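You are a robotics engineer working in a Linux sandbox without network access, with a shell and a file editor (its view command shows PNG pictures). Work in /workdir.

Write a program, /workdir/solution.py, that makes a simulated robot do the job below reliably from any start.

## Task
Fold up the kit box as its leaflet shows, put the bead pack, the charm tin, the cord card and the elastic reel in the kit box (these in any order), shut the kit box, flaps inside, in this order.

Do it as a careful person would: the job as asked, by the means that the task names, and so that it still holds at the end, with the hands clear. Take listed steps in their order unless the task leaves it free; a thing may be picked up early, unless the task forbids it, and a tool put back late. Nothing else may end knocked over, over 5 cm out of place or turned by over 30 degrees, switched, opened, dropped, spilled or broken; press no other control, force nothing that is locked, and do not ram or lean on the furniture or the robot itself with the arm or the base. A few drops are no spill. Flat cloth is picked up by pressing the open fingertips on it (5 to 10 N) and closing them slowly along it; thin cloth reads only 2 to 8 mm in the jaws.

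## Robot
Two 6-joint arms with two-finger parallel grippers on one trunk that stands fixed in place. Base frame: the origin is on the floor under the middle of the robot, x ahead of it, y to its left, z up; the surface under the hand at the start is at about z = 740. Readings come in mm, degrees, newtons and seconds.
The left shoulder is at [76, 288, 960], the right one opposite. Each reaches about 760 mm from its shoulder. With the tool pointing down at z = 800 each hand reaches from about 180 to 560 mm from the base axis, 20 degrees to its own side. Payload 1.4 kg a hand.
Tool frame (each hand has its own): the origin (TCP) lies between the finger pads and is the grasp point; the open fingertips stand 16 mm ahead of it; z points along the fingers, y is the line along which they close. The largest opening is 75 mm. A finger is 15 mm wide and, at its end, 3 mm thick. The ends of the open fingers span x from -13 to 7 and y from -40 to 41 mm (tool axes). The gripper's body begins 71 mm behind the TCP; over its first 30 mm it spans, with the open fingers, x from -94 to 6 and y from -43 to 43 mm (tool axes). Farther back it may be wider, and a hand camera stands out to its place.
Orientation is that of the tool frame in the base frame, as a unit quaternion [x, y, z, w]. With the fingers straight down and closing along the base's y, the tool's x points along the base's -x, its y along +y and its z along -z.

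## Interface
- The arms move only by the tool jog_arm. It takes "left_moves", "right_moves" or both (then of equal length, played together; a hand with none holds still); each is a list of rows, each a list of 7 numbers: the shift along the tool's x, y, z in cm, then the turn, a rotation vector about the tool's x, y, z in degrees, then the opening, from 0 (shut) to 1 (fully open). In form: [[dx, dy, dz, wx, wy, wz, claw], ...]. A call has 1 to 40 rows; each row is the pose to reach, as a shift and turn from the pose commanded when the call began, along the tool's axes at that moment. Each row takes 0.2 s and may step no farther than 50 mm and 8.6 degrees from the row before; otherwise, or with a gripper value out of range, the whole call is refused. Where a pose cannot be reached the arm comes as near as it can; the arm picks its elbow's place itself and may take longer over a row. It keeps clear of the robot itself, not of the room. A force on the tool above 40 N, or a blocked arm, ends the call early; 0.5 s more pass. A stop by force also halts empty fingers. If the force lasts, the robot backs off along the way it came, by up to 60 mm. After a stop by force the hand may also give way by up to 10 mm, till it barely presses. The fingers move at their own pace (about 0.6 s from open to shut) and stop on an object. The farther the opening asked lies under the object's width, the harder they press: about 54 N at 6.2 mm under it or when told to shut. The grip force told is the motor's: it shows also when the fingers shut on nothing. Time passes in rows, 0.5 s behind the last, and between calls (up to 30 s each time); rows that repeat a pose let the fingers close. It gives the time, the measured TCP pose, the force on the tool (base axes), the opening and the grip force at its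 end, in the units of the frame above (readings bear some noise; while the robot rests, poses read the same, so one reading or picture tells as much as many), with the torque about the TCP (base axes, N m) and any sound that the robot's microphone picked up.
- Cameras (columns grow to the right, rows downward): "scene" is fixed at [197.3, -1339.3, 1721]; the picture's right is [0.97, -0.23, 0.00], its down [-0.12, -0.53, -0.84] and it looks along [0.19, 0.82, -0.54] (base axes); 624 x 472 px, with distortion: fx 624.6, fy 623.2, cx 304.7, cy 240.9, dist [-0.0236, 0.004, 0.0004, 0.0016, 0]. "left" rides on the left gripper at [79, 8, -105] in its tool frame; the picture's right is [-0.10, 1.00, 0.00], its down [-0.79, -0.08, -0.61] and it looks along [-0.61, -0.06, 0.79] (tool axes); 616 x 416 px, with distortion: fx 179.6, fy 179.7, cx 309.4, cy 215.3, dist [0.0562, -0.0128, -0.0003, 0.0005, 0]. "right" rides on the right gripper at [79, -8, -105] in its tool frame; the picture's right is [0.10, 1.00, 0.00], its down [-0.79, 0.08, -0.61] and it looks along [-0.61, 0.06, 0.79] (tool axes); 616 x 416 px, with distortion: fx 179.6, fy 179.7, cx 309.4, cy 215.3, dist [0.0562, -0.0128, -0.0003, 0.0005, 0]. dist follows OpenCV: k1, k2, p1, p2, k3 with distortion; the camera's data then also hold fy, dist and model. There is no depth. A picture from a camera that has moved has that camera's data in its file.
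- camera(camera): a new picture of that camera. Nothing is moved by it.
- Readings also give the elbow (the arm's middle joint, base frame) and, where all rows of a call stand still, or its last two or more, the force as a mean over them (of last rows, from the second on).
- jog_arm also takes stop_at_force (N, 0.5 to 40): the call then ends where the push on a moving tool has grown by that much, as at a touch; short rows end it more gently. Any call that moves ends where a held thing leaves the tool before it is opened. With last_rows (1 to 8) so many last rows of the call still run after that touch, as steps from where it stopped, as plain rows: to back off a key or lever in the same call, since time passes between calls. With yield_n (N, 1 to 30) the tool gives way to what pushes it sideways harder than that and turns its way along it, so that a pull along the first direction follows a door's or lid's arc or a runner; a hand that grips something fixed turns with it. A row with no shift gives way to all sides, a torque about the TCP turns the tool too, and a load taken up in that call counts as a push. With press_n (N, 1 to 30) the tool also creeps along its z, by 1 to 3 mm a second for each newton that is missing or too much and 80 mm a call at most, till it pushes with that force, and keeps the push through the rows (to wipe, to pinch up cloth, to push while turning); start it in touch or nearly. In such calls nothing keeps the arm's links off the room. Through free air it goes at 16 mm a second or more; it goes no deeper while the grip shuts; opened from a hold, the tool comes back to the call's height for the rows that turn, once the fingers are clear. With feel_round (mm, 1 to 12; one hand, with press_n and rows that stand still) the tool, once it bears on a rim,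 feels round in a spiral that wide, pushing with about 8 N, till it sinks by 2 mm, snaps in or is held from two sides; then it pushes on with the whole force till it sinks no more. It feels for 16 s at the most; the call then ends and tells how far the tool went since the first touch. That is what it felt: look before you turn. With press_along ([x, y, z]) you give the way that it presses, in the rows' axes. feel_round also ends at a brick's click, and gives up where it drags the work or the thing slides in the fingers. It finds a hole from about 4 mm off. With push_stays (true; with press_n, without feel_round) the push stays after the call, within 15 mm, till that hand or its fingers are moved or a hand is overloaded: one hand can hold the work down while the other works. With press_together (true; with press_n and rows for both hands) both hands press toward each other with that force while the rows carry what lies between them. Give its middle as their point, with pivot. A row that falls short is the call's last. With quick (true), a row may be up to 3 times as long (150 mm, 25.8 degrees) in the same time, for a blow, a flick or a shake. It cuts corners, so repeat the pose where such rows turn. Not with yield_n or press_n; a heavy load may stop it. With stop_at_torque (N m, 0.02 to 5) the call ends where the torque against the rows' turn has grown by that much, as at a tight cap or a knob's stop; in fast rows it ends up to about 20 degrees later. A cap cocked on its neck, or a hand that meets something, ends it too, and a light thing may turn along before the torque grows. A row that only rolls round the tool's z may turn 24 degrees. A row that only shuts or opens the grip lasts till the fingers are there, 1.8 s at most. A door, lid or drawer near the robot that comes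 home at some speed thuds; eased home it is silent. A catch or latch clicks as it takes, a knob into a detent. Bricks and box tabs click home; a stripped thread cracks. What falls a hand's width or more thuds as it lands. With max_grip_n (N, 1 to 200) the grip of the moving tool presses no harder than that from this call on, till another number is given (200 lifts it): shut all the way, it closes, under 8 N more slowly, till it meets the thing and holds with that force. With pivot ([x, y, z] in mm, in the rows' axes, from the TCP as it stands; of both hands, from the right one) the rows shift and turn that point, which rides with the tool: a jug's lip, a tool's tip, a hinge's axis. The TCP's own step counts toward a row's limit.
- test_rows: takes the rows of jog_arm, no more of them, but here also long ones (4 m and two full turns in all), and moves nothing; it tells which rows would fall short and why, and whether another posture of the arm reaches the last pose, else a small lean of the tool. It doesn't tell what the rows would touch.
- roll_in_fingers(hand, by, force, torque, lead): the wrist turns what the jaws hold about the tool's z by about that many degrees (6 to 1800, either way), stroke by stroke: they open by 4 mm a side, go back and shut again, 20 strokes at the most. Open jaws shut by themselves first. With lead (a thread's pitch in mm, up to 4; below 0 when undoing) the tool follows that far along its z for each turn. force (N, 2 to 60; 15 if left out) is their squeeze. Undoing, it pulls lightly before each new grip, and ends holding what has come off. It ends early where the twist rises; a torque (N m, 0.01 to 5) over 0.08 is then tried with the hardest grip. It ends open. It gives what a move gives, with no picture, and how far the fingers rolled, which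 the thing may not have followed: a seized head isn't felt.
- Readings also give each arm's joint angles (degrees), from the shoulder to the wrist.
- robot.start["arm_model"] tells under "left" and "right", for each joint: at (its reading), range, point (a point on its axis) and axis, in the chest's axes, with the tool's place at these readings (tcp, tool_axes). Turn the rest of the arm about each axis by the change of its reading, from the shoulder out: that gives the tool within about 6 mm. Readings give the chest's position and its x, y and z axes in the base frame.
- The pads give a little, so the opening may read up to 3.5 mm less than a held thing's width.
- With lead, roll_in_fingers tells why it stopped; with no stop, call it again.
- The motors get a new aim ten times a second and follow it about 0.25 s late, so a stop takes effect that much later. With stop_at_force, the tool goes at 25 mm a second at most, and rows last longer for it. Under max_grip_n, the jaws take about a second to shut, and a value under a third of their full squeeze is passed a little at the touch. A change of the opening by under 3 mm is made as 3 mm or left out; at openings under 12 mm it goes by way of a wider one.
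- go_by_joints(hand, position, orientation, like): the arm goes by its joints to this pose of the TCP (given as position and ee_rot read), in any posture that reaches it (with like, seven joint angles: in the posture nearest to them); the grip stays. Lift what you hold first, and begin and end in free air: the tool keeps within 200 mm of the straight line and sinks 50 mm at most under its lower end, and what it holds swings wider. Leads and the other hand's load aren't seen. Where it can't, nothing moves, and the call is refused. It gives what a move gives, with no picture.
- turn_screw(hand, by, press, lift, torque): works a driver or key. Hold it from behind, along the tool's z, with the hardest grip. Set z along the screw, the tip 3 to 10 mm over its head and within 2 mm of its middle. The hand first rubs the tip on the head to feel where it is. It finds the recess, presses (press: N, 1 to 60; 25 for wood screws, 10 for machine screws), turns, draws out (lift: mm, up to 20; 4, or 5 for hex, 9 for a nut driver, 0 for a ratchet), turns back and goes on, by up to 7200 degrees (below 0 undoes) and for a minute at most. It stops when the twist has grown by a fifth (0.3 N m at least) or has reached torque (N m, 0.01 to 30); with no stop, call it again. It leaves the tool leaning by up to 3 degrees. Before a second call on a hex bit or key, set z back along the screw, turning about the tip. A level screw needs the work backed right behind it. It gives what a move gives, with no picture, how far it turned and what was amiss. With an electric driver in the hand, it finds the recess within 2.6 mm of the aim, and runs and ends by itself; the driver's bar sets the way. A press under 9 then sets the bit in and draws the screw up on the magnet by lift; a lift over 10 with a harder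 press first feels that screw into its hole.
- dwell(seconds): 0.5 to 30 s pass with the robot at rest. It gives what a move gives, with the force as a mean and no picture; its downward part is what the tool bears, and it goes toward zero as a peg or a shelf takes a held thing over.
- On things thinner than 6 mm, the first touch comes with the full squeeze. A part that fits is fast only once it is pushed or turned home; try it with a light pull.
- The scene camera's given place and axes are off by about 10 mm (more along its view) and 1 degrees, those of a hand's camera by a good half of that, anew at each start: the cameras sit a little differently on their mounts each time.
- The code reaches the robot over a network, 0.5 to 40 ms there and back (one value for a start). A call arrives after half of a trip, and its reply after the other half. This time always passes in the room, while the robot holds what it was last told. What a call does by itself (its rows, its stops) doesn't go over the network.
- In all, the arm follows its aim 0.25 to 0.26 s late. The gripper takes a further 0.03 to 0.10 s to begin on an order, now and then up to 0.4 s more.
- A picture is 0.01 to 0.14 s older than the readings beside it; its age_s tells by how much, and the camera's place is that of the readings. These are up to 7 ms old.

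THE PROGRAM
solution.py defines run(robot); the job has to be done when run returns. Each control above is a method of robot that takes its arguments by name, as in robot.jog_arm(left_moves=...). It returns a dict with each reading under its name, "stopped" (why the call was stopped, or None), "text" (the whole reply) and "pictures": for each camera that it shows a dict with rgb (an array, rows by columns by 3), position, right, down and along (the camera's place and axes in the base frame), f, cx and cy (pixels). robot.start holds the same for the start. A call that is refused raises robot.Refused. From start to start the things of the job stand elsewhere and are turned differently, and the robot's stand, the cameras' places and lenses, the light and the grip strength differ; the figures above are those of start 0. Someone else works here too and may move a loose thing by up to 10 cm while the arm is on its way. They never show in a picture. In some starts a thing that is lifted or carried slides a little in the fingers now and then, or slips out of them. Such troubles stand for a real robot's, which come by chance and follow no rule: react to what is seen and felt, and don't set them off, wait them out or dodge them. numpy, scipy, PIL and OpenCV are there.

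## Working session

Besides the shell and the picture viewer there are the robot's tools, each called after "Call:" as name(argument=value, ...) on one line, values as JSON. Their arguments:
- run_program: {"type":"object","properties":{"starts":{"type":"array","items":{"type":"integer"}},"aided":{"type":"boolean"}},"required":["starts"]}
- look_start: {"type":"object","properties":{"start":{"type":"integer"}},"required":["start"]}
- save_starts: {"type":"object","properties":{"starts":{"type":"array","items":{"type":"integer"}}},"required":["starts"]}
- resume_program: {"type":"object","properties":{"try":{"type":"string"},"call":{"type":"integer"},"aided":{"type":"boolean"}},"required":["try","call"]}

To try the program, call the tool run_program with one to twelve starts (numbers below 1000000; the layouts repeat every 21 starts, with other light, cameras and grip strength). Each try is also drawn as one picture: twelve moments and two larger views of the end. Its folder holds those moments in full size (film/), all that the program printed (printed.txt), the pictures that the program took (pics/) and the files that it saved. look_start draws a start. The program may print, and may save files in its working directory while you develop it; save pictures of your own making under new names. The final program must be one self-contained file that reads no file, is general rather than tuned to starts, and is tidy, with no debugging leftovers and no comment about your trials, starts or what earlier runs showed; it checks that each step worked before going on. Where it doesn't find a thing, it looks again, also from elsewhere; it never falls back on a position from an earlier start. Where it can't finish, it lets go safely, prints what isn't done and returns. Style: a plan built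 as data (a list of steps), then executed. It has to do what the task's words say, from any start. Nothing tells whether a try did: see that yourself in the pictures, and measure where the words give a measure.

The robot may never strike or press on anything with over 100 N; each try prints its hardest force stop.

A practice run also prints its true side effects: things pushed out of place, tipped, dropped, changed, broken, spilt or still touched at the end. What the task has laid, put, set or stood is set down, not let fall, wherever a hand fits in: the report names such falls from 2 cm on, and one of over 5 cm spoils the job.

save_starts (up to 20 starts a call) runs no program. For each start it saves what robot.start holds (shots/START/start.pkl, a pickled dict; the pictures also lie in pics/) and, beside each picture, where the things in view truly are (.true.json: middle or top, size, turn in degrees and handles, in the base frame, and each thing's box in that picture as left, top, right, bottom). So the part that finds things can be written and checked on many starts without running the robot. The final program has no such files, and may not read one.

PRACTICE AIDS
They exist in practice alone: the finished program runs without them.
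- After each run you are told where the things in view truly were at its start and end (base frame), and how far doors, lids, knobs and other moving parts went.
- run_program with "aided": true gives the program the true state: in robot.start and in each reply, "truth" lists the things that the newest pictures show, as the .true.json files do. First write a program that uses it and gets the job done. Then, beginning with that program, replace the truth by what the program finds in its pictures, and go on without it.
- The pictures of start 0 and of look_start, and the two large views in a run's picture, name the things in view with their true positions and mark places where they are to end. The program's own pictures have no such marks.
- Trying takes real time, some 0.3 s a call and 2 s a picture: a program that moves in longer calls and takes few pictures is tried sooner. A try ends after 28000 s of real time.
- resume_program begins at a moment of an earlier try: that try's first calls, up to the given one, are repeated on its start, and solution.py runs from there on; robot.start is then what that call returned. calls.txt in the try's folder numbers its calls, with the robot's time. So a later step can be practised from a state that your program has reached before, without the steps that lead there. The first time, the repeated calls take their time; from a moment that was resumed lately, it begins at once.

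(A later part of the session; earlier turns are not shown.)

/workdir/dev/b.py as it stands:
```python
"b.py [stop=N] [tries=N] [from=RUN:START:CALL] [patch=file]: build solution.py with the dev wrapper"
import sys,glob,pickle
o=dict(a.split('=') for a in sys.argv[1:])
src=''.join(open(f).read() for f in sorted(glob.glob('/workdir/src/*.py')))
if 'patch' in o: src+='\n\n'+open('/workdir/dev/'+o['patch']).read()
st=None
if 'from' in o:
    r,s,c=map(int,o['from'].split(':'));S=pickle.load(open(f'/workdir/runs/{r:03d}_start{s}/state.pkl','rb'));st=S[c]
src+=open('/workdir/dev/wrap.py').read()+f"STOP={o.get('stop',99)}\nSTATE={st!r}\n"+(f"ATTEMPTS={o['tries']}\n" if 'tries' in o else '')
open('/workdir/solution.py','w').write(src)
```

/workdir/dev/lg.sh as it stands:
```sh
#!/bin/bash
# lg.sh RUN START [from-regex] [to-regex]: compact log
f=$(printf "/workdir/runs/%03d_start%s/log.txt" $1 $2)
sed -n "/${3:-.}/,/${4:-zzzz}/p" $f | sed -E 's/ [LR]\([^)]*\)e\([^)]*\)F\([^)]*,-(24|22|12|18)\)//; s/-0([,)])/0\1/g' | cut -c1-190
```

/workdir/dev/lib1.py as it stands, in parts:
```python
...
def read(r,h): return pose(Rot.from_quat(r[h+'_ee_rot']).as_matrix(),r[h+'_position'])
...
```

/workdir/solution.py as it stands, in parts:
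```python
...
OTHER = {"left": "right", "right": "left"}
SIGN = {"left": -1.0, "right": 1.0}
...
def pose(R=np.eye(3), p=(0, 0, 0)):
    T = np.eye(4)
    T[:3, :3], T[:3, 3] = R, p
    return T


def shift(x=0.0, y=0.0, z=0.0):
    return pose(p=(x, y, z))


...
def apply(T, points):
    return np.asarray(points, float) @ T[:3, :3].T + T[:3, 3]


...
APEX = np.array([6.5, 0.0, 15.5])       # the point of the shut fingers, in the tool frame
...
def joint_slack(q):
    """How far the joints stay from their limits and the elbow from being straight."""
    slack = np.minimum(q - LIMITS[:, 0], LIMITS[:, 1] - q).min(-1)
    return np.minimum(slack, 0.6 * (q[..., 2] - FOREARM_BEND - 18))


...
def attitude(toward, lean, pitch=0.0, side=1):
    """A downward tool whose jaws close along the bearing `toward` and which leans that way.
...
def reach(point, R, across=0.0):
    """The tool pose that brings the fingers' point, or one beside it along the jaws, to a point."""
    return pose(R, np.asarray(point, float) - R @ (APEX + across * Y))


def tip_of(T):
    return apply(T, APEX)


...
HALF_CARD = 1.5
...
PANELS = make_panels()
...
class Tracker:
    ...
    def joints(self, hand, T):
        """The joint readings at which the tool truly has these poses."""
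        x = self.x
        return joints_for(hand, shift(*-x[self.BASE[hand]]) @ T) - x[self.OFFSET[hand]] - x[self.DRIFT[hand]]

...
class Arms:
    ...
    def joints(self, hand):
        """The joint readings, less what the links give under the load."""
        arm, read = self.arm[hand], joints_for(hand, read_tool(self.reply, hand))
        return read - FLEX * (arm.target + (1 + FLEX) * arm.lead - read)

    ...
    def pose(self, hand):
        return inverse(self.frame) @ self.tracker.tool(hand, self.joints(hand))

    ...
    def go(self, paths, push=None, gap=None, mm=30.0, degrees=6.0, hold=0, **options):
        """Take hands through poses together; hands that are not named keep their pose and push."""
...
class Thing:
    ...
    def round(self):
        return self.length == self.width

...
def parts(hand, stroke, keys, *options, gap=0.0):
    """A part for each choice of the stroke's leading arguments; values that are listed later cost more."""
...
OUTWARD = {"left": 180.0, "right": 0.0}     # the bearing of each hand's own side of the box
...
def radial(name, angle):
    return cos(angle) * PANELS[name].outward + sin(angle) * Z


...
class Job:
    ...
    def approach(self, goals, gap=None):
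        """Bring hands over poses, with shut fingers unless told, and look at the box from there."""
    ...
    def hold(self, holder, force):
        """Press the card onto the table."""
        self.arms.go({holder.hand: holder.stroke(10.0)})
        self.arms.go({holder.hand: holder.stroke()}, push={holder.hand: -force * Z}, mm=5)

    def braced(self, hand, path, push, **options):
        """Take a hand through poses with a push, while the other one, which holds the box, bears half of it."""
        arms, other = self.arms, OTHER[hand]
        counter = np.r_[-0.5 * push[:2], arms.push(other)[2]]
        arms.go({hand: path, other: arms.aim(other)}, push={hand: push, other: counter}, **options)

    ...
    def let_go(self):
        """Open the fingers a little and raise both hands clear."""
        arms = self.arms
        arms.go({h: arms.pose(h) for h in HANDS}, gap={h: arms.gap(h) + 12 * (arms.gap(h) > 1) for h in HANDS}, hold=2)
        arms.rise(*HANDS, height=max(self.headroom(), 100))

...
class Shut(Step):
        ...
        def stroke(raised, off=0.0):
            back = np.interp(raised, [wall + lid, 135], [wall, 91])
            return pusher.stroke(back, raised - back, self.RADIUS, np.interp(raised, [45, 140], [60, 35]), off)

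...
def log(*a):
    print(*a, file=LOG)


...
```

```bash
cd /workdir && dev/lg.sh 48 0 "== 1" | head -70; cat dev/ops.py
```

```text
== 1 trial @68 84s real 254s
69 approach/travel L(-46,1,89)e(-1,1,-1) R(154,1,88)e(2,1,-2) box(-18,5,1;1;t0)
   look@71 ok n2 fit125,126 place(427,141,-102) off(-10,4,1;0.7)
72 p1894/hold L(-43,0,13)e(2,0,2)
73 p1894/hold L(-47,-4,3)e(-2,-4,2)F(0,0,-20)
74 p1895 L(-46,-4,3)e(-1,-4,2)F(0,0,-20) R(153,0,7)e(2,0,-1)
75 p1896 L(-46,-4,3)e(-1,-4,1)F(0,0,-20) R(155,-2,2)e(5,-2,2)F(0,0,-3)
76 p1897 L(-44,-5,3)e(1,-5,1)F(2,0,-20) R(137,-12,2)e(-6,-12,2)F(-4,0,-3)
77 p1898 L(-44,-5,2)e(1,-5,1)F(4,0,-20) R(137,-13,2)e(-5,-13,2)F(-8,0,-3)
78 p1903 L(-44,-6,2)e(1,-6,1)F(4,0,-20) R(111,-12,21)e(-31,-12,12)F(-8,0,0)
RES right backs8 1,0 z0 2 off 36
79 p1908 L(-46,-4,3)e(-1,-4,2)F(0,0,-20) R(154,2,26)e(3,2,0)
80 p1895 L(-46,-4,3)e(-1,-4,2)F(0,0,-20) R(152,-2,7)e(0,-2,-1)
81 p1896 L(-46,-4,3)e(-1,-4,2)F(0,0,-20) R(151,-3,6)e(2,-3,6)F(0,0,-3)
82 p1897 L(-45,-4,3)e(0,-4,2)F(2,0,-20) R(144,-5,5)e(4,-5,5)F(-4,0,-3)
83 p1898 L(-44,-6,2)e(1,-6,1)F(4,0,-20) R(114,-9,17)e(-26,-9,17)F(-8,0,-3)
84 p1903 L(-44,-5,3)e(1,-5,1)F(4,0,-20) R(104,-8,52)e(-37,-8,28)F(-8,0,0)
RES right chis30/-15/8 0,0 z0 17 off 47
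85 p1908 L(-44,-4,3)e(1,-4,1)F(2,0,-20) R(135,-1,39)e(-17,-1,13)F(-4,0,0)
86 p1895 L(-44,-4,3)e(1,-4,1)F(2,0,-20) R(152,-2,8)e(0,-2,0)
87 p1896 L(-44,-4,3)e(1,-4,1)F(2,0,-20) R(151,-1,9)e(1,-1,9)F(0,0,-3)
88 p1897 L(-45,-4,3)e(0,-4,1)F(2,0,-20) R(148,-2,9)e(7,-2,9)F(-4,0,-3)
89 p1898 L(-44,-5,2)e(1,-5,1)F(4,0,-20) R(117,-7,14)e(-24,-7,14)F(-8,0,-3)
90 p1903 L(-44,-6,2)e(1,-6,1)F(4,0,-20) R(108,-6,49)e(-33,-6,29)F(-8,0,0)
RES right chis45/-25/8 0,0 z0 14 off 45
91 p1908 L(-45,-4,3)e(0,-4,2)F(2,0,-20) R(138,-4,39)e(-14,-4,13)F(-4,0,0)
92 p1895 L(-45,-4,3)e(0,-4,2)F(2,0,-20) R(154,0,7)e(2,0,-1)
93 p1896 L(-45,-4,3)e(0,-4,2)F(2,0,-20) R(155,0,5)e(5,0,5)F(0,0,-3)
94 p1897 L(-45,-4,3)e(0,-4,2)F(2,0,-20) R(141,-1,5)e(1,-1,5)F(-4,0,-3)
95 p1898 L(-44,-5,3)e(1,-5,1)F(6,0,-20) R(97,-14,28)e(-44,-14,28)F(-12,0,-3)
96 p1903 L(-44,-5,2)e(1,-5,1)F(6,0,-20) R(88,-16,71)e(-52,-16,38)F(-12,0,0)
RES right chis30/-15/12 0,0 z0 28 off 66
97 p1908 L(-44,-4,3)e(1,-4,1)F(3,0,-20) R(126,-7,45)e(-26,-7,19)F(-6,0,0)
98 p1895 L(-44,-4,3)e(1,-4,1)F(3,0,-20) R(117,-1,14)e(2,-1,-1)g75
99 p1896 L(-44,-4,3)e(1,-4,1)F(3,0,-20) R(119,-2,8)e(6,-2,2)F(0,0,-3)g75
100 p1897 L(-44,-5,3)e(1,-5,1)F(2,0,-20) R(103,-8,9)e(1,-8,2)F(-4,0,-3)g75
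101 p1898 L(-44,-4,3)e(1,-4,1)F(4,0,-20) R(99,-10,9)e(-4,-10,3)F(-8,0,-3)g75
102 p1903 L(-44,-5,2)e(1,-5,1)F(4,0,-20) R(65,-15,41)e(-38,-15,26)F(-8,0,0)g75
RES right pad8 0,0 z0 3 off 48
103 p1908 L(-44,-6,2)e(1,-6,1)F(2,0,-20) R(94,-6,45)e(-21,-6,13)F(-4,0,0)g75
104 p1895 L(-44,-6,2)e(1,-6,1)F(2,0,-20) R(115,1,14)e(1,1,-1)g75
105 p1896 L(-44,-6,2)e(1,-6,1)F(2,0,-20) R(117,-2,8)e(4,-2,2)F(0,0,-3)g75
106 p1897 L(-44,-5,3)e(1,-5,2)F(2,0,-20) R(106,-6,8)e(3,-6,2)F(-4,0,-3)g75
107 p1898 L(-44,-5,2)e(1,-5,1)F(6,0,-20) R(100,-10,11)e(-3,-10,4)F(-12,0,-3)g75 RS=4
108 p1903 L(-44,-5,2)e(1,-5,1)F(6,0,-20) R(48,-25,50)e(-54,-25,34)F(-12,0,0)g75 RS=0
RES right pad12 4,0 z0 4 off 69
109 p1908 L(-44,-5,3)e(1,-5,1)F(3,0,-20) R(85,-7,48)e(-30,-7,16)F(-6,0,0)g75
110 p1895 L(-44,-5,3)e(1,-5,1)F(3,0,-20) R(151,-1,10)e(-1,-1,2)
111 p1896 L(-44,-5,3)e(1,-5,1)F(3,0,-20) R(152,-1,5)e(2,-1,5)F(0,0,-3)
112 p1897 L(-44,-5,3)e(1,-5,2)F(2,0,-20) R(139,-5,5)e(-4,-5,5)F(-4,0,-3)
113 p1898 L(-43,-5,3)e(2,-5,1)F(5,0,-20) R(103,-13,21)e(-40,-13,21)F(-10,0,-3)
114 p1903 L(-43,-5,3)e(2,-5,1)F(5,0,-20) R(93,-13,56)e(-49,-13,29)F(-10,0,0)
RES right chis60/-10/10 0,0 z0 21 off 59
115 p1908 L(-43,-6,3)e(2,-6,1)F(3,0,-20) R(123,-7,38)e(-29,-7,12)F(-5,0,0)
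116 p1910/let_go L(-45,-5,7)e(-1,0,4) R(121,-8,38)e(-1,-1,0)
117 let_go/rise L(-45,-5,100)e(0,0,0) R(121,-8,99)e(0,-1,-1)
118 p1912
RES gbj [-0.5, -3.3, -0.2] .6|right_joint angles: [31.9, 53.0, 0.0, 58.0, 72.5, 76.3, 79.8]|right_elbow: [256.0, -178.1, 1119.1]|chest position: [-0.2, 0.2, 960.1]|chest axes: [[1.0, 0.0, 0.
119 p1915/rise R(120,-9,138)e(0,-1,-2)
120 p1915 R(119,-9,111)e(-2,0,1)
== end @120 149s real 415s {'rfe': 0.0, 'fw': 0.1, 'wt': -0.0, 'iw': -0.0, 'RS': 0.0, 'rbe': 0.0, 'bw': -0.0, 'lfe': 0.0, 'LS': 0.0, 'lbe': 0.1, 'lw': 0.0, 'rw': 0.0}
def drag(g,h,goal,at=(0,0),N=6,b=90,l=0,az=0):
    "slide the box to goal (x,y,yaw) under the open fingertips; b: blade direction in box frame"
    g.pic(h);g.rebox();B0=g.B;B1=pose(Rz(goal[2]),[*goal[:2],740]);x=-Rz(b)[:,0]
    H=lambda z:hand([*at,z],lean(l,az),x)
    g.go(**{h:[H(80),H(10)]},claw={h:1});g.go(**{h:H(2)},F={h:[0,0,-N]},mm=5)
    D=inv(B0)@B1;v=(D@H(2)-H(2))[:3,3];v=v/max(np.linalg.norm(v),10)*.55*N
    g.go(**{h:[inv(B0)@between(B0,B1,f)@H(2) for f in np.linspace(0,1,6)[1:]]},F={h:v+[0,0,-N]},mm=8,deg=3,hold=2)
    g.show('dragged',h);g.go(**{h:inv(g.B)@g.true(h)},F={h:[0,0,-2]});g.up(h,70);g.pic(h);g.rebox();print('goal',goal,'got',g.box['centre'],g.box['yaw'])
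def front_ear(g,h,s):
    def P(a,dz=0,r=42,z=27,side=84,e=-1,l=10):
        c,n=cs(side);d=np.array([-s*cs(a)[1],e*cs(a)[0],0]);O=np.array([s*(96.5+35*c),e*61,z+dz])
        for b in range(int(a),200,2):
            x=-np.array([-s*cs(b)[1],e*cs(b)[0],0]);T=hand(O+r*d,-x*cs(l)[1]+[0,0,-cs(l)[0]],x)
            if abs(g.toq(h,g.B@T)[5])<115: return T
    g.go(**{h:P(-5,60)},claw={h:.55});g.go(**{h:P(-5)});g.show('over',h)
    g.go(**{h:P(10)},claw={h:.3});g.go(**{h:P(30)},claw={h:.08},hold=3);g.show('fork',h)
    g.go(**{h:[P(b) for b in np.arange(40,171,10)]},mm=10,deg=8,hold=2);g.show('ear',h)
    g.go(**{h:[P(b) for b in(160,140,120,100,90)]},deg=8);g.show('back',h);g.go(**{h:P(90,50)});g.mark('front ear')
def back_ear(g,h,s):
    c,n=cs(g.ang[h+' side']);u=np.array([0,1,0]);w=np.array([-s,0,0])
    def P(a,r=40,dz=0):
        z=np.interp(a,[25,90],[13,30]);O=np.array([s*(96.5+z*c),61,z+dz]);b=np.interp(a,[0,150],[40,90])
        return hand(O+r*(u*cs(a)[0]+w*cs(a)[1]),lean(22,90-s*90),[-s*cs(b)[0],-cs(b)[1],0])
    g.go(**{h:[P(-45,45,60),P(-45,45)]},claw={h:0})
    for a0,a in((-20,25),(25,80),(80,140),(140,165)):
        g.go(**{h:[P(b) for b in np.linspace(a0,a,6)[1:]]},mm=10,F={h:1.2*(w*cs(a)[0]-u*cs(a)[1])});g.show(f'ear{a}',h)
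    g.go(**{h:[P(140),P(115),P(90),P(70),P(70,40,50)]},mm=15);g.mark('back ear')
XF=[-1,0,0]
def side_grip(s,y=15,x=96.5,z=20,b=X): return hand([s*x,y,z],[0,0,-1],b)
def carry(g,h,T,goal,n=8):
    B0=g.B;B1=pose(Rz(goal[2]),[*goal[:2],740]);up=pose(np.eye(3),[0,0,2])
    g.go(**{h:[inv(B0)@between(B0,B1,f)@up@T for f in np.linspace(0,1,n+1)[1:]]},mm=15,deg=5);g.B=B1;g.go(**{h:T})
def front_path(a,phi,r=24):
    "contact point and its push direction for wall angle a, inner wall turned phi"
    d=lambda t:np.array([0,-cs(t)[0],cs(t)[1]]);n=d(a+phi+90)
    return np.array([35,-64,1.5])+43*d(a)+7*d(a+phi/2)+r*d(a+phi)-3*n,n
def follow(g,h,T):
    "box frame from the hand that grips it at T (box frame)"
    M=g.true(h)@inv(T);yaw=np.degrees(np.arctan2(M[1,0],M[0,0]));p=tipof(g.true(h))-Rz(yaw)@tipof(T)
    g.B=pose(Rz(yaw),[p[0],p[1],740])
def trace(g,h,path,s0,s1,step,f,fmax,holder=None,grip=None,N=18,tag=''):
    "path(s)->(contact point, push direction, hand pose, gap)"
    s=s0;stall=0;T0=None
    for i in range(40):
        b=min(s+step,s1);p,n,T,gap=path(b);n=unit(n+path(s)[1]);kw={h:T};F={h:f*n}
        if holder: kw[holder]=inv(g.B)@g.aim[holder];F[holder]=np.array([-f*n[0]*.5,-f*n[1]*.5,-N])
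        g.go(**kw,F=F,claw={h:gap/75},mm=6)
        if holder: follow(g,holder,grip)
        q=(inv(g.B)@g.true(h)@inv(T)@[*p,1])[:3];S=np.arange(s-20,b+25,1.);D=[np.linalg.norm(path(t)[0]-q) for t in S];c=S[np.argmin(D)]
        print(f'{tag} aim{b:.0f} got{c:.0f} off{q-path(c)[0]} f{f:.1f} g{g.r[h+"_finger_gap"]:.0f}',' '.join(f"{k[0]}{k.split()[-1][0]}={g.ang[k]:.0f}" for k in g.watch),(inv(g.B)@[*g.box['centre'],1])[:3])
        stall=stall+1 if c<s+step/4 and f>=fmax else 0
        f=np.clip(f+(p-q)@n*.25+.2,0,fmax);s=c
        if s>s1-4 or stall>1: break
    return s
def front_path(s,x=10,pitch=15):
    a=min(s,90);phi=s-a;r=np.interp(a,[10,70],[24,31])
    d=lambda t:np.array([0,-cs(t)[0],cs(t)[1]]);n=d(a+phi+90)
    p=np.array([x,-64,1.5])+43*d(a)+7*d(a+phi/2)+r*d(a+phi)-np.interp(a,[10,55],[15,3])*n
    l=np.interp(s,[50,90,135,180,225],[50,35,30,15,0]);gap=max(0,min((phi-10)*1.2,(p[1]-1.5+67.5)/cs(l)[0]+max(0,90-phi)*.5));gap*=gap>12
    R=Ry(-pitch*np.clip((s-50)/80,0,1))@frame(lean(l,270),XF)
    return p,n,hand(p,R[:,2],R[:,0],y=gap/2+1.5,xo=4),gap
def wing_tool(s,a,blade,p,r,y=186,nut=False,side=0):
    w=np.array([s*cs(a)[0],0,cs(a)[1]]);Y=np.array([0,1.,0]);O=np.array([92*s,y,1.5]);out=-w if nut else w
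    return hand(O+r*w+side*np.array([-s*cs(a)[1],0,cs(a)[0]]),-(Y*cs(p)[0]+out*cs(p)[1]),-blade*(out*cs(p)[0]-Y*cs(p)[1]))
def truebox(g):
    "true pose of the tray (from the hinge axes), in the rig's frame"
    t={k['name']:k for k in g.things.values()};c=np.array(t['kit box']['centre'])
    x=unit(t['kit box back wall']['axis']);y=np.array(t['kit box back wall']['pivot'])-np.array(t['kit box front wall']['pivot']);y=unit(y-x*(x@y))
    R=np.c_[x,y,np.cross(x,y)];return inv(g.B)@pose(R,c-R[:,2]*1.5)
CREASE={'right lid wing':([92,186,1.5],[1,0,0],[0,1,0]),'left lid wing':([-92,186,1.5],[-1,0,0],[0,1,0]),'flap':([0,225,1.5],[0,1,0],[1,0,0])}
def fold_tool(name,a,blade,p,r,nut=False,back=0):
    O,u,e=map(np.array,CREASE[name]);w=u*cs(a)[0]+[0,0,cs(a)[1]];out=-w if nut else w;z=-(e*cs(p)[0]+out*cs(p)[1])
    return hand(O+r*w-back*z,z,-blade*(out*cs(p)[0]-e*cs(p)[1]))
BOXPTS=np.array([[x,y,z,1] for x in(-98,98) for y in(-65.5,64) for z in(0,46)]+[[x,219,0,1] for x in(-92,92)]+[[-75,260,0,1],[75,260,0,1]]).T
def place(x,y,yaw,t=0,r=0,z=4):
    M=pose(Rz(yaw)@Rx(t)@Ry(r),[0,0,0])@pose(np.eye(3),[0,60,0]);M[:3,3]+=[x,y,740+z-(M@BOXPTS)[2].min()];return M
class Held:
    "the right hand holds the front wall; the left hand's poses are given in the box's frame"
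    def __init__(s,g,G,at,ang): s.g=g;s.G=G;s.at=np.array(at,float);s.ang=ang;s.E=np.eye(4);s.L=inv(place(*at))@g.B@inv(g.B)@g.aim['left']
    def go(s,Ls,at=None,gap=None,tag='',skip=(),**k):
        g=s.g;Ls=Ls if isinstance(Ls,list) else [Ls];n=1 if at is None else 4;at=s.at if at is None else np.array(at,float);K=[s.L]+Ls;A=[];B=[];worst=(99,'');sl=np.full(6,99.)
        gap=g.claw['left']*75 if gap is None else gap
        for i in range(len(Ls)):
            for j in range(1,n+1):
                f=(i+j/n)/len(Ls);M=inv(g.B)@place(*(s.at*(1-f)+at*f));A.append(M@s.E@between(K[i],K[i+1],j/n));B.append(M@s.G)
                q=ik('left',g.B@A[-1]);m=np.minimum(q-LIM[:,0],LIM[:,1]-q);m[2]=q[2]-BEND-15;sl=np.minimum(sl,m)
            if DRY:
                for f in(.25,.5,.75,1): worst=min(worst,clearance('left',between(K[i],K[i+1],f),gap,s.ang,skip))
        g.go(left=A,**({} if n==1 else dict(right=B)),claw=dict(left=gap/75),**k);s.at=at;s.L=Ls[-1]
        if DRY: print(f'   {tag} slack q{sl.argmin()+1} {sl.min():.0f} clear',worst)
        elif tag:
            D=inv(truebox(g))@inv(g.B)@g.true('left');print(tag,'t',g.r['clock'],'tip err',tipof(D)-tipof(s.L),'g',round(g.r['left_finger_gap']),' '.join(a for a in g.angs().split() if a.split('=')[0] in('bw','l','lf','rlw','llw')))
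    def jump(s,L,tag=''):
        g=s.g;M=place(*s.at);a=ik('left',g.aim['left']);b=ik('left',M@L);n=int(abs(b-a).max()/8)+2;P=[fk('left',a+(b-a)*(i+1)/n) for i in range(n)]
        if DRY: print('   jump',tag,min(clearance('left',inv(M)@T,g.claw['left']*75,s.ang) for T in P))
        g.go(left=[inv(g.B)@T for T in P],deg=8,mm=45);s.L=L
    def put(s,at):
        g=s.g;at=np.array(at,float);P=[place(*(s.at*(1-f)+at*f)) for f in np.linspace(0,1,7)[1:]]
        if DRY: print('   put',min(clearance('left',inv(M)@g.aim['left'],g.claw['left']*75,s.ang) for M in P))
        g.go(right=[inv(g.B)@M@s.G for M in P],mm=15,deg=4);s.at=at;s.L=inv(P[-1])@g.aim['left']
    def fix(s):
        g=s.g;s.E=np.eye(4)
        if not DRY: g.pic('left');s.E=inv(place(*s.at))@g.B@truebox(g);print('fix',s.E[:3,3],rotvec(s.E[:3,:3]))
    def park(s): s.jump(inv(place(*s.at))@hand([400,380,980],lean(30,140),XF),'park')
DRY=False
def fold_flat(H,name,at,fork,nut,at2=None,at3=None,top=135):
    F=lambda a,r=22,back=0:fold_tool(name,a,*fork,r,back=back);N=lambda a,r=32,back=0,out=0:fold_tool(name,(180+a)/2,*nut,r*cs((180-a)/2)[0]-out,True,back);g=H.g
    far=(50,55) if 'left' in name else (35,85) if 'right' in name else (35,35)
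    g.claw['left']=.8;H.put(at);H.jump(F(15,75,60) if 'left' in name else F(15,55,30),'near '+name);H.go(F(15,55,30));g.pic('left');H.go([F(15,45),F(15)],tag='over',mm=12);H.go(F(15),gap=0,hold=3,tag='pinched',skip=[name])
    H.go([F(a) for a in np.linspace(15,top,9)[1:]],at2,hold=2,mm=10,tag='folded',skip=[name]);H.go([F(a) for a in np.linspace(top,top-62,5)[1:]],tag='back',skip=[name]);a=H.ang[name]=top-64
    H.go(F(a),gap=22,hold=1);H.go(F(a,*far),tag='off',mm=15)
    if at3: H.park();H.put(at3)
    H.jump(N(a,back=92,out=10),'round') if 'right' in name else 0;H.jump(N(a,back=65,out=20),'round');g.claw['left']=1;H.go(H.L,hold=2);g.pic('left');H.go([N(a,out=10),N(a)],tag='astride',mm=12)
    for b in(95,120,145,165,180): H.ang[name]=b;H.go(N(b),gap=72*cs((180-b)/2)[1]+3*(b<180),hold=1,tag=f'squeeze{b}',skip=[name,'lid','flap'])
    H.go(N(180),gap=20,hold=1,skip=[name]);H.ang[name]=100;H.go(N(180,out=35,back=60),mm=12,tag='free',skip=[name]);g.pic('left');H.park()
```

```bash
cd /workdir
cat > dev/p2.py <<'EOF'
class Trial(Step):
    title = "trial"
    def __init__(self, hand): self.hand = hand
    def perform(self, job):
        arms, hand = job.arms, self.hand
        name = f"{hand} side"; P = PANELS[name]; w = P.width; out = P.outward; s = SIGN[hand]; o = OUTWARD[hand]
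        side = 1 if hand == "left" else -1
        key = "LS" if s < 0 else "RS"
        def at(R, across, angle, radius, dz=0.0):
            return reach(P.hinge + radius * radial(name, angle) - HALF_CARD * radial(name, angle + 90) + dz * Z, R, across)
        V = [("backs0/8", lambda a: attitude(o, -0.9 * a, 12, side), 0, 8, 0),
             ("backs+8/8", lambda a: attitude(o, 8 - 0.9 * a, 12, side), 0, 8, 0),
             ("backs+8/14", lambda a: attitude(o, 8 - 0.9 * a, 12, side), 0, 14, 0),
             ("pad10/10", lambda a: attitude(o, 10, 12, side), side * 37.5, 10, 75),
             ("backs0/14", lambda a: attitude(o, -0.9 * a, 12, side), 0, 14, 0)]
        holder = parts(OTHER[hand], pressing, [()], [(-s * 45, 0)], [o + 180], [32], [10], [-side])[0]
        first = True
        for tag, R, across, N, gap in V:
            if across and (R(0)[:, 1] * across) @ out < 0: across = -across
            m = joint_slack(job.tracker.joints(hand, arms.frame @ at(R(0), across, 0, w + 13)))
            if m < 2:
                log("RES", hand, tag, "unreachable", round(m)); continue
            if first:
                job.approach({hand: at(R(0), across, 0, w + 13), holder.hand: holder.stroke()}); job.hold(holder, 24); first = False
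            def point(): return apply(arms.pose(hand), APEX + across * Y)
            arms.go({hand: [at(R(0), across, 0, w + 13, 30), at(R(0), across, 0, w + 12, 6)]}, gap={hand: gap})
            arms.go({hand: at(R(0), across, 0, w + 11)}, push={hand: -2.5 * Z}, mm=4)
            trace = [point()]
            job.braced(hand, at(R(0), across, 0, w - 4), -1.5 * out - 2.5 * Z, mm=4)
            trace.append(point())
            for n in (5, N):
                job.braced(hand, reach(point(), R(0), across), -n * out - 3.5 * Z, hold=1)
                trace.append(point())
            p0 = point(); res = []
            for a, f in ((0, -1.0), (0, 1.0), (2, 1.5), (5, 2.0), (8, 2.5), (12, 3.2)):
                goal = shift(*(p0 - tip_of(at(R(0), 0, 0, w)))) @ at(R(a), across, a, w)
                job.braced(hand, goal, f * radial(name, a + 90) - N * radial(name, a), mm=3, degrees=4)
                d = point() - p0; ang = arms.robot.ang[key]
                res.append(f"{ang:.1f}[{d @ out:.1f},{d[1]:.1f},{d[2]:.1f}]")
                if d @ out < -12 or ang > 11: break
            log("RES", hand, tag, " ".join(f"({t @ out:.1f},{t[1]:.1f},{t[2]:.1f})" for t in trace), "|", " ".join(res))
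            job.braced(hand, at(R(0), across, 10, w + 14, 10), np.zeros(3))
        if not first:
            job.let_go()
PLAN = [Trial("right"), Trial("left")]
def attempt(job, steps):
    try: steps[0].perform(job)
    except Failed: job.let_go()
EOF
python3 dev/b.py patch=p2.py && python3 -c "import ast;ast.parse(open('solution.py').read())"
```

```text
(no output)
```

Call:
run_program(starts=[0,8,19,18], aided=true)

```text
start 0: the program ran to its end; ended at 134 s after 130 calls; force stops 0; side effects: none; picture: runs/049_start0/film.png
truly, at the start (base frame, mm): kit box middle [427.0, 132.0, 741.0], turned -103.0 degrees; bead pack middle [616.0, -187.0, 754.0], turned 91.0 degrees; kit box inside top [428.0, 132.0, 743.0], turned -103.0 degrees; charm tin middle [546.0, -188.0, 754.0], turned 91.0 degrees; cord card middle [471.0, -190.0, 754.0], turned 91.0 degrees; elastic reel middle [396.0, -191.0, 754.0], turned 91.0 degrees; kit box right front ear middle [315.0, 37.0, 741.0], turned to -0.0 degrees (shut 90.0, open 0.0); kit box front wall middle [343.0, 151.0, 741.0], turned to -0.0 degrees (shut 90.0, open 0.0); kit box wall top middle [319.0, 157.0, 741.0], turned to -0.0 degrees (shut 90.0, open 0.0); kit box inner wall middle [295.0, 162.0, 741.0], turned to 0.0 degrees (shut 90.0, open 0.0); kit box right side middle [401.0, 17.0, 741.0], turned to 0.0 degrees (shut 90.0, open 0.0); kit box right back ear middle [484.0, -1.0, 741.0], turned to 0.0 degrees (shut 90.0, open 0.0); kit box back wall middle [510.0, 114.0, 741.0], turned to -0.0 degrees (shut 90.0, open 0.0); kit box left front ear middle [367.0, 267.0, 741.0], turned to -0.0 degrees (shut 90.0, open 0.0); kit box left side middle [453.0, 248.0, 741.0],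 turned to 0.0 degrees (shut 90.0, open 0.0); kit box left back ear middle [536.0, 229.0, 741.0], turned to 0.0 degrees (shut 90.0, open 0.0)
truly, at the end (base frame, mm): kit box middle [428.0, 134.0, 742.0], turned -103.0 degrees; bead pack middle [616.0, -187.0, 754.0], turned 91.0 degrees; kit box inside top [429.0, 134.0, 743.0], turned -103.0 degrees; charm tin middle [546.0, -188.0, 754.0], turned 91.0 degrees; cord card middle [471.0, -190.0, 754.0], turned 91.0 degrees; elastic reel middle [396.0, -191.0, 754.0], turned 91.0 degrees; kit box left side middle [455.0, 249.0, 741.0], turned to -0.0 degrees (shut 90.0, open 0.0); kit box right side middle [401.0, 19.0, 742.0], turned to 0.8 degrees (shut 90.0, open 0.0); kit box left front ear middle [369.0, 269.0, 742.0], turned to 0.0 degrees (shut 90.0, open 0.0); kit box back wall middle [511.0, 115.0, 742.0], turned to 0.0 degrees (shut 90.0, open 0.0); kit box left back ear middle [537.0, 230.0, 742.0], turned to 0.0 degrees (shut 90.0, open 0.0); kit box right back ear middle [484.0, 0.0, 742.0], turned to 0.0 degrees (shut 90.0, open 0.0); kit box front wall middle [344.0, 154.0, 742.0], turned to 0.0 degrees (shut 90.0, open 0.0); kit box right front ear middle [316.0, 39.0, 742.0], turned to 0.0 degrees (shut 90.0, open 0.0); kit box wall top middle [320.0, 159.0, 742.0], turned to -0.0 degrees (shut 90.0, open 0.0); kit box inner wall middle [296.0, 165.0, 742.0], turned to -0.0 degrees (shut 90.0, open 0.0)
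truly, parts that move: kit box right front ear turns from 90 (shut) to 0 (open) degrees: -0 at the start, -0 to -0 on the way, 0 at the end; kit box front wall turns from 90 (shut) to 0 (open) degrees: -0 at the start, -0 to -0 on the way, 0 at the end; kit box wall top turns from 90 (shut) to 0 (open) degrees: -0 at the start, -0 to -0 on the way, -0 at the end; kit box inner wall turns from 90 (shut) to 0 (open) degrees: 0 at the start, 0 to 0 on the way, -0 at the end; kit box right side turns from 90 (shut) to 0 (open) degrees: 0 at the start, 0 to 6.9 on the way, 0.8 at the end; kit box right back ear turns from 90 (shut) to 0 (open) degrees: 0 at the start, 0 to 0 on the way, 0 at the end; kit box back wall turns from 90 (shut) to 0 (open) degrees: -0 at the start, -0 to -0 on the way, 0 at the end; kit box left front ear turns from 90 (shut) to 0 (open) degrees: -0 at the start, -0 to -0 on the way, 0 at the end

start 8: the program ran to its end; ended at 131 s after 125 calls; force stops 0; side effects: none; picture: runs/049_start8/film.png
truly, at the start (base frame, mm): kit box middle [482.0, 84.0, 741.0], turned -111.0 degrees; bead pack middle [452.0, -125.0, 754.0], turned -101.0 degrees; kit box inside top [484.0, 84.0, 743.0], turned -111.0 degrees; charm tin middle [521.0, -138.0, 754.0], turned -101.0 degrees; cord card middle [594.0, -153.0, 754.0], turned -101.0 degrees; elastic reel middle [668.0, -167.0, 754.0], turned -101.0 degrees; kit box inner wall middle [357.0, 134.0, 741.0], turned to 0.0 degrees (shut 90.0, open 0.0); kit box wall top middle [379.0, 125.0, 741.0], turned to -0.0 degrees (shut 90.0, open 0.0); kit box front wall middle [402.0, 116.0, 741.0], turned to -0.0 degrees (shut 90.0, open 0.0); kit box right front ear middle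 [358.0, 6.0, 741.0], turned to -0.0 degrees (shut 90.0, open 0.0); kit box left front ear middle [443.0, 226.0, 741.0], turned to -0.0 degrees (shut 90.0, open 0.0); kit box right side middle [439.0, -26.0, 741.0], turned to 0.0 degrees (shut 90.0, open 0.0); kit box left side middle [525.0, 195.0, 741.0], turned to 0.0 degrees (shut 90.0, open 0.0); kit box back wall middle [562.0, 53.0, 741.0], turned to -0.0 degrees (shut 90.0, open 0.0); kit box right back ear middle [519.0, -56.0, 741.0], turned to 0.0 degrees (shut 90.0, open 0.0); kit box left back ear middle [605.0, 163.0, 741.0], turned to 0.0 degrees (shut 90.0, open 0.0)
truly, at the end (base frame, mm): kit box middle [484.0, 87.0, 742.0], turned -112.0 degrees; bead pack middle [452.0, -125.0, 754.0], turned -101.0 degrees; kit box inside top [486.0, 86.0, 743.0], turned -112.0 degrees; charm tin middle [520.0, -139.0, 754.0], turned -101.0 degrees; cord card middle [594.0, -153.0, 754.0], turned -101.0 degrees; elastic reel middle [668.0, -168.0, 754.0], turned -101.0 degrees; kit box left side middle [528.0, 197.0, 742.0], turned to 0.0 degrees (shut 90.0, open 0.0); kit box right side middle [441.0, -23.0, 742.0], turned to 0.9 degrees (shut 90.0, open 0.0); kit box left front ear middle [446.0, 229.0, 742.0], turned to 0.0 degrees (shut 90.0, open 0.0); kit box front wall middle [405.0, 118.0, 742.0], turned to 0.0 degrees (shut 90.0, open 0.0); kit box left back ear middle [607.0, 165.0, 742.0], turned to 0.0 degrees (shut 90.0, open 0.0); kit box back wall middle [564.0, 55.0, 742.0], turned to -0.0 degrees (shut 90.0, open 0.0); kit box right back ear middle [520.0, -54.0, 742.0], turned to 0.0 degrees (shut 90.0, open 0.0); kit box right front ear middle [359.0, 9.0, 742.0], turned to 0.0 degrees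 (shut 90.0, open 0.0); kit box wall top middle [381.0, 127.0, 742.0], turned to -0.0 degrees (shut 90.0, open 0.0); kit box inner wall middle [359.0, 136.0, 742.0], turned to -0.0 degrees (shut 90.0, open 0.0)
truly, parts that move: kit box inner wall turns from 90 (shut) to 0 (open) degrees: 0 at the start, 0 to 0 on the way, -0 at the end; kit box wall top turns from 90 (shut) to 0 (open) degrees: -0 at the start, -0 to -0 on the way, -0 at the end; kit box front wall turns from 90 (shut) to 0 (open) degrees: -0 at the start, -0 to -0 on the way, 0 at the end; kit box right front ear turns from 90 (shut) to 0 (open) degrees: -0 at the start, -0 to -0 on the way, 0 at the end; kit box left front ear turns from 90 (shut) to 0 (open) degrees: -0 at the start, -0 to -0 on the way, 0 at the end; kit box right side turns from 90 (shut) to 0 (open) degrees: 0 at the start, 0 to 3.7 on the way, 0.9 at the end; kit box left side turns from 90 (shut) to 0 (open) degrees: 0 at the start, 0 to 8.4 on the way, 0 at the end; kit box back wall turns from 90 (shut) to 0 (open) degrees: -0 at the start, -0 to -0 on the way, -0 at the end

start 19: the program ran to its end; ended at 124 s after 126 calls; force stops 0; side effects: none; picture: runs/049_start19/film.png
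truly, at the start (base frame, mm): kit box middle [462.0, 67.0, 741.0], turned -93.0 degrees; bead pack middle [333.0, -183.0, 754.0], turned -81.0 degrees; kit box inside top [464.0, 67.0, 743.0], turned -93.0 degrees; charm tin middle [402.0, -173.0, 754.0], turned -81.0 degrees; cord card middle [476.0, -162.0, 754.0], turned -81.0 degrees; elastic reel middle [550.0, -151.0, 754.0], turned -81.0 degrees; beige goods board middle [442.0, -167.0, 743.0], turned -81.0 degrees; kit box inner wall middle [327.0, 74.0, 741.0], turned to 0.0 degrees (shut 90.0, open 0.0); kit box wall top middle [351.0, 73.0, 741.0], turned to -0.0 degrees (shut 90.0, open 0.0); kit box front wall middle [376.0, 72.0, 741.0], turned to -0.0 degrees (shut 90.0, open 0.0); kit box right front ear middle [367.0, -46.0, 741.0], turned to -0.0 degrees (shut 90.0, open 0.0); kit box left front ear middle [381.0, 190.0, 741.0], turned to -0.0 degrees (shut 90.0, open 0.0); kit box right side middle [455.0, -51.0, 741.0], turned to 0.0 degrees (shut 90.0, open 0.0); kit box left side middle [469.0, 185.0, 741.0], turned to 0.0 degrees (shut 90.0, open 0.0); kit box right back ear middle [540.0, -56.0, 741.0], turned to 0.0 degrees (shut 90.0, open 0.0); kit box back wall middle [548.0, 62.0, 741.0], turned to -0.0 degrees (shut 90.0, open 0.0)
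truly, at the end (base frame, mm): kit box middle [462.0, 67.0, 742.0], turned -93.0 degrees; bead pack middle [333.0, -183.0, 754.0], turned -81.0 degrees; kit box inside top [464.0, 67.0, 743.0], turned -93.0 degrees; charm tin middle [402.0, -173.0, 754.0], turned -81.0 degrees; cord card middle [476.0, -162.0, 754.0], turned -81.0 degrees; elastic reel middle [550.0, -151.0, 754.0], turned -81.0 degrees; kit box left side middle [469.0, 185.0, 743.0], turned to 3.5 degrees (shut 90.0, open 0.0); kit box right side middle [455.0, -51.0, 742.0], turned to 0.9 degrees (shut 90.0, open 0.0); kit box left front ear middle [382.0, 190.0, 743.0], turned to 0.0 degrees (shut 90.0, open 0.0); kit box front wall middle [377.0, 72.0, 742.0], turned to 0.0 degrees (shut 90.0, open 0.0); kit box left back ear middle [554.0, 180.0, 743.0], turned to 0.0 degrees (shut 90.0, open 0.0); kit box right front ear middle [367.0, -45.0, 742.0], turned to 0.0 degrees (shut 90.0, open 0.0); kit box right back ear middle [540.0, -56.0, 742.0], turned to 0.0 degrees (shut 90.0, open 0.0); kit box back wall middle [548.0, 62.0, 742.0], turned to 0.0 degrees (shut 90.0, open 0.0); kit box wall top middle [352.0, 74.0, 742.0], turned to -0.0 degrees (shut 90.0, open 0.0); kit box inner wall middle [327.0, 75.0, 742.0], turned to -0.0 degrees (shut 90.0, open 0.0)
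truly, parts that move: kit box inner wall turns from 90 (shut) to 0 (open) degrees: 0 at the start, 0 to 0 on the way, -0 at the end; kit box wall top turns from 90 (shut) to 0 (open) degrees: -0 at the start, -0 to -0 on the way, -0 at the end; kit box front wall turns from 90 (shut) to 0 (open) degrees: -0 at the start, -0 to -0 on the way, 0 at the end; kit box right front ear turns from 90 (shut) to 0 (open) degrees: -0 at the start, -0 to -0 on the way, 0 at the end; kit box left front ear turns from 90 (shut) to 0 (open) degrees: -0 at the start, -0 to -0 on the way, 0 at the end; kit box right side turns from 90 (shut) to 0 (open) degrees: 0 at the start, 0 to 12.5 on the way, 0.9 at the end; kit box left side turns from 90 (shut) to 0 (open) degrees: 0 at the start, 0 to 17.8 on the way, 3.5 at the end; kit box right back ear turns from 90 (shut) to 0 (open) degrees: 0 at the start, 0 to 0 on the way, 0 at the end

start 18: the program ran to its end; ended at 124 s after 127 calls; force stops 0; side effects: none; picture: runs/049_start18/film.png
truly, at the start (base frame, mm): kit box middle [410.0, 82.0, 741.0], turned -77.0 degrees; bead pack middle [577.0, -258.0, 754.0], turned 72.0 degrees; kit box inside top [412.0, 82.0, 743.0], turned -77.0 degrees; charm tin middle [511.0, -236.0, 754.0], turned 72.0 degrees; cord card middle [440.0, -213.0, 754.0], turned 72.0 degrees; elastic reel middle [369.0, -189.0, 754.0], turned 72.0 degrees; kit box inner wall middle [279.0, 51.0, 741.0], turned to -0.0 degrees (shut 90.0, open 0.0); kit box wall top middle [302.0, 56.0, 741.0], turned to -0.0 degrees (shut 90.0, open 0.0); kit box front wall middle [326.0, 62.0, 741.0], turned to -0.0 degrees (shut 90.0, open 0.0); kit box right front ear middle [352.0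, -53.0, 741.0], turned to -0.0 degrees (shut 90.0, open 0.0); kit box left front ear middle [297.0, 176.0, 741.0], turned to -0.0 degrees (shut 90.0, open 0.0); kit box right side middle [437.0, -33.0, 741.0], turned to 0.0 degrees (shut 90.0, open 0.0); kit box left side middle [383.0, 197.0, 741.0], turned to 0.0 degrees (shut 90.0, open 0.0); beige goods board middle [473.0, -224.0, 743.0], turned 72.0 degrees; kit box back wall middle [493.0, 102.0, 741.0], turned to -0.0 degrees (shut 90.0, open 0.0); kit box right back ear middle [520.0, -13.0, 741.0], turned to 0.0 degrees (shut 90.0, open 0.0)
truly, at the end (base frame, mm): kit box middle [410.0, 81.0, 742.0], turned -77.0 degrees; bead pack middle [577.0, -258.0, 754.0], turned 72.0 degrees; kit box inside top [412.0, 81.0, 743.0], turned -77.0 degrees; charm tin middle [511.0, -236.0, 754.0], turned 72.0 degrees; cord card middle [440.0, -213.0, 754.0], turned 72.0 degrees; elastic reel middle [369.0, -189.0, 754.0], turned 72.0 degrees; kit box left side middle [383.0, 196.0, 742.0], turned to 0.1 degrees (shut 90.0, open 0.0); kit box right side middle [437.0, -34.0, 742.0], turned to 0.6 degrees (shut 90.0, open 0.0); kit box left front ear middle [297.0, 176.0, 742.0], turned to 0.0 degrees (shut 90.0, open 0.0); kit box left back ear middle [466.0, 215.0, 742.0], turned to 0.0 degrees (shut 90.0, open 0.0); kit box front wall middle [327.0, 61.0, 742.0], turned to 0.0 degrees (shut 90.0, open 0.0); kit box right front ear middle [352.0, -54.0, 742.0], turned to 0.0 degrees (shut 90.0, open 0.0); kit box back wall middle [494.0, 101.0, 742.0], turned to 0.0 degrees (shut 90.0, open 0.0); kit box right back ear middle [520.0, -14.0, 742.0], turned to 0.1 degrees (shut 90.0, open 0.0); kit box wall top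 middle [302.0, 56.0, 742.0], turned to -0.0 degrees (shut 90.0, open 0.0); kit box inner wall middle [279.0, 50.0, 742.0], turned to -0.0 degrees (shut 90.0, open 0.0)
truly, parts that move: kit box inner wall turns from 90 (shut) to 0 (open) degrees: -0 at the start, -0 to -0 on the way, -0 at the end; kit box wall top turns from 90 (shut) to 0 (open) degrees: -0 at the start, -0 to -0 on the way, -0 at the end; kit box front wall turns from 90 (shut) to 0 (open) degrees: -0 at the start, -0 to -0 on the way, 0 at the end; kit box right front ear turns from 90 (shut) to 0 (open) degrees: -0 at the start, -0 to -0 on the way, 0 at the end; kit box left front ear turns from 90 (shut) to 0 (open) degrees: -0 at the start, -0 to -0 on the way, 0 at the end; kit box right side turns from 90 (shut) to 0 (open) degrees: 0 at the start, 0 to 15.8 on the way, 0.6 at the end; kit box left side turns from 90 (shut) to 0 (open) degrees: 0 at the start, 0 to 12.8 on the way, 0.1 at the end; kit box back wall turns from 90 (shut) to 0 (open) degrees: -0 at the start, -0 to -0 on the way, 0 at the end
```

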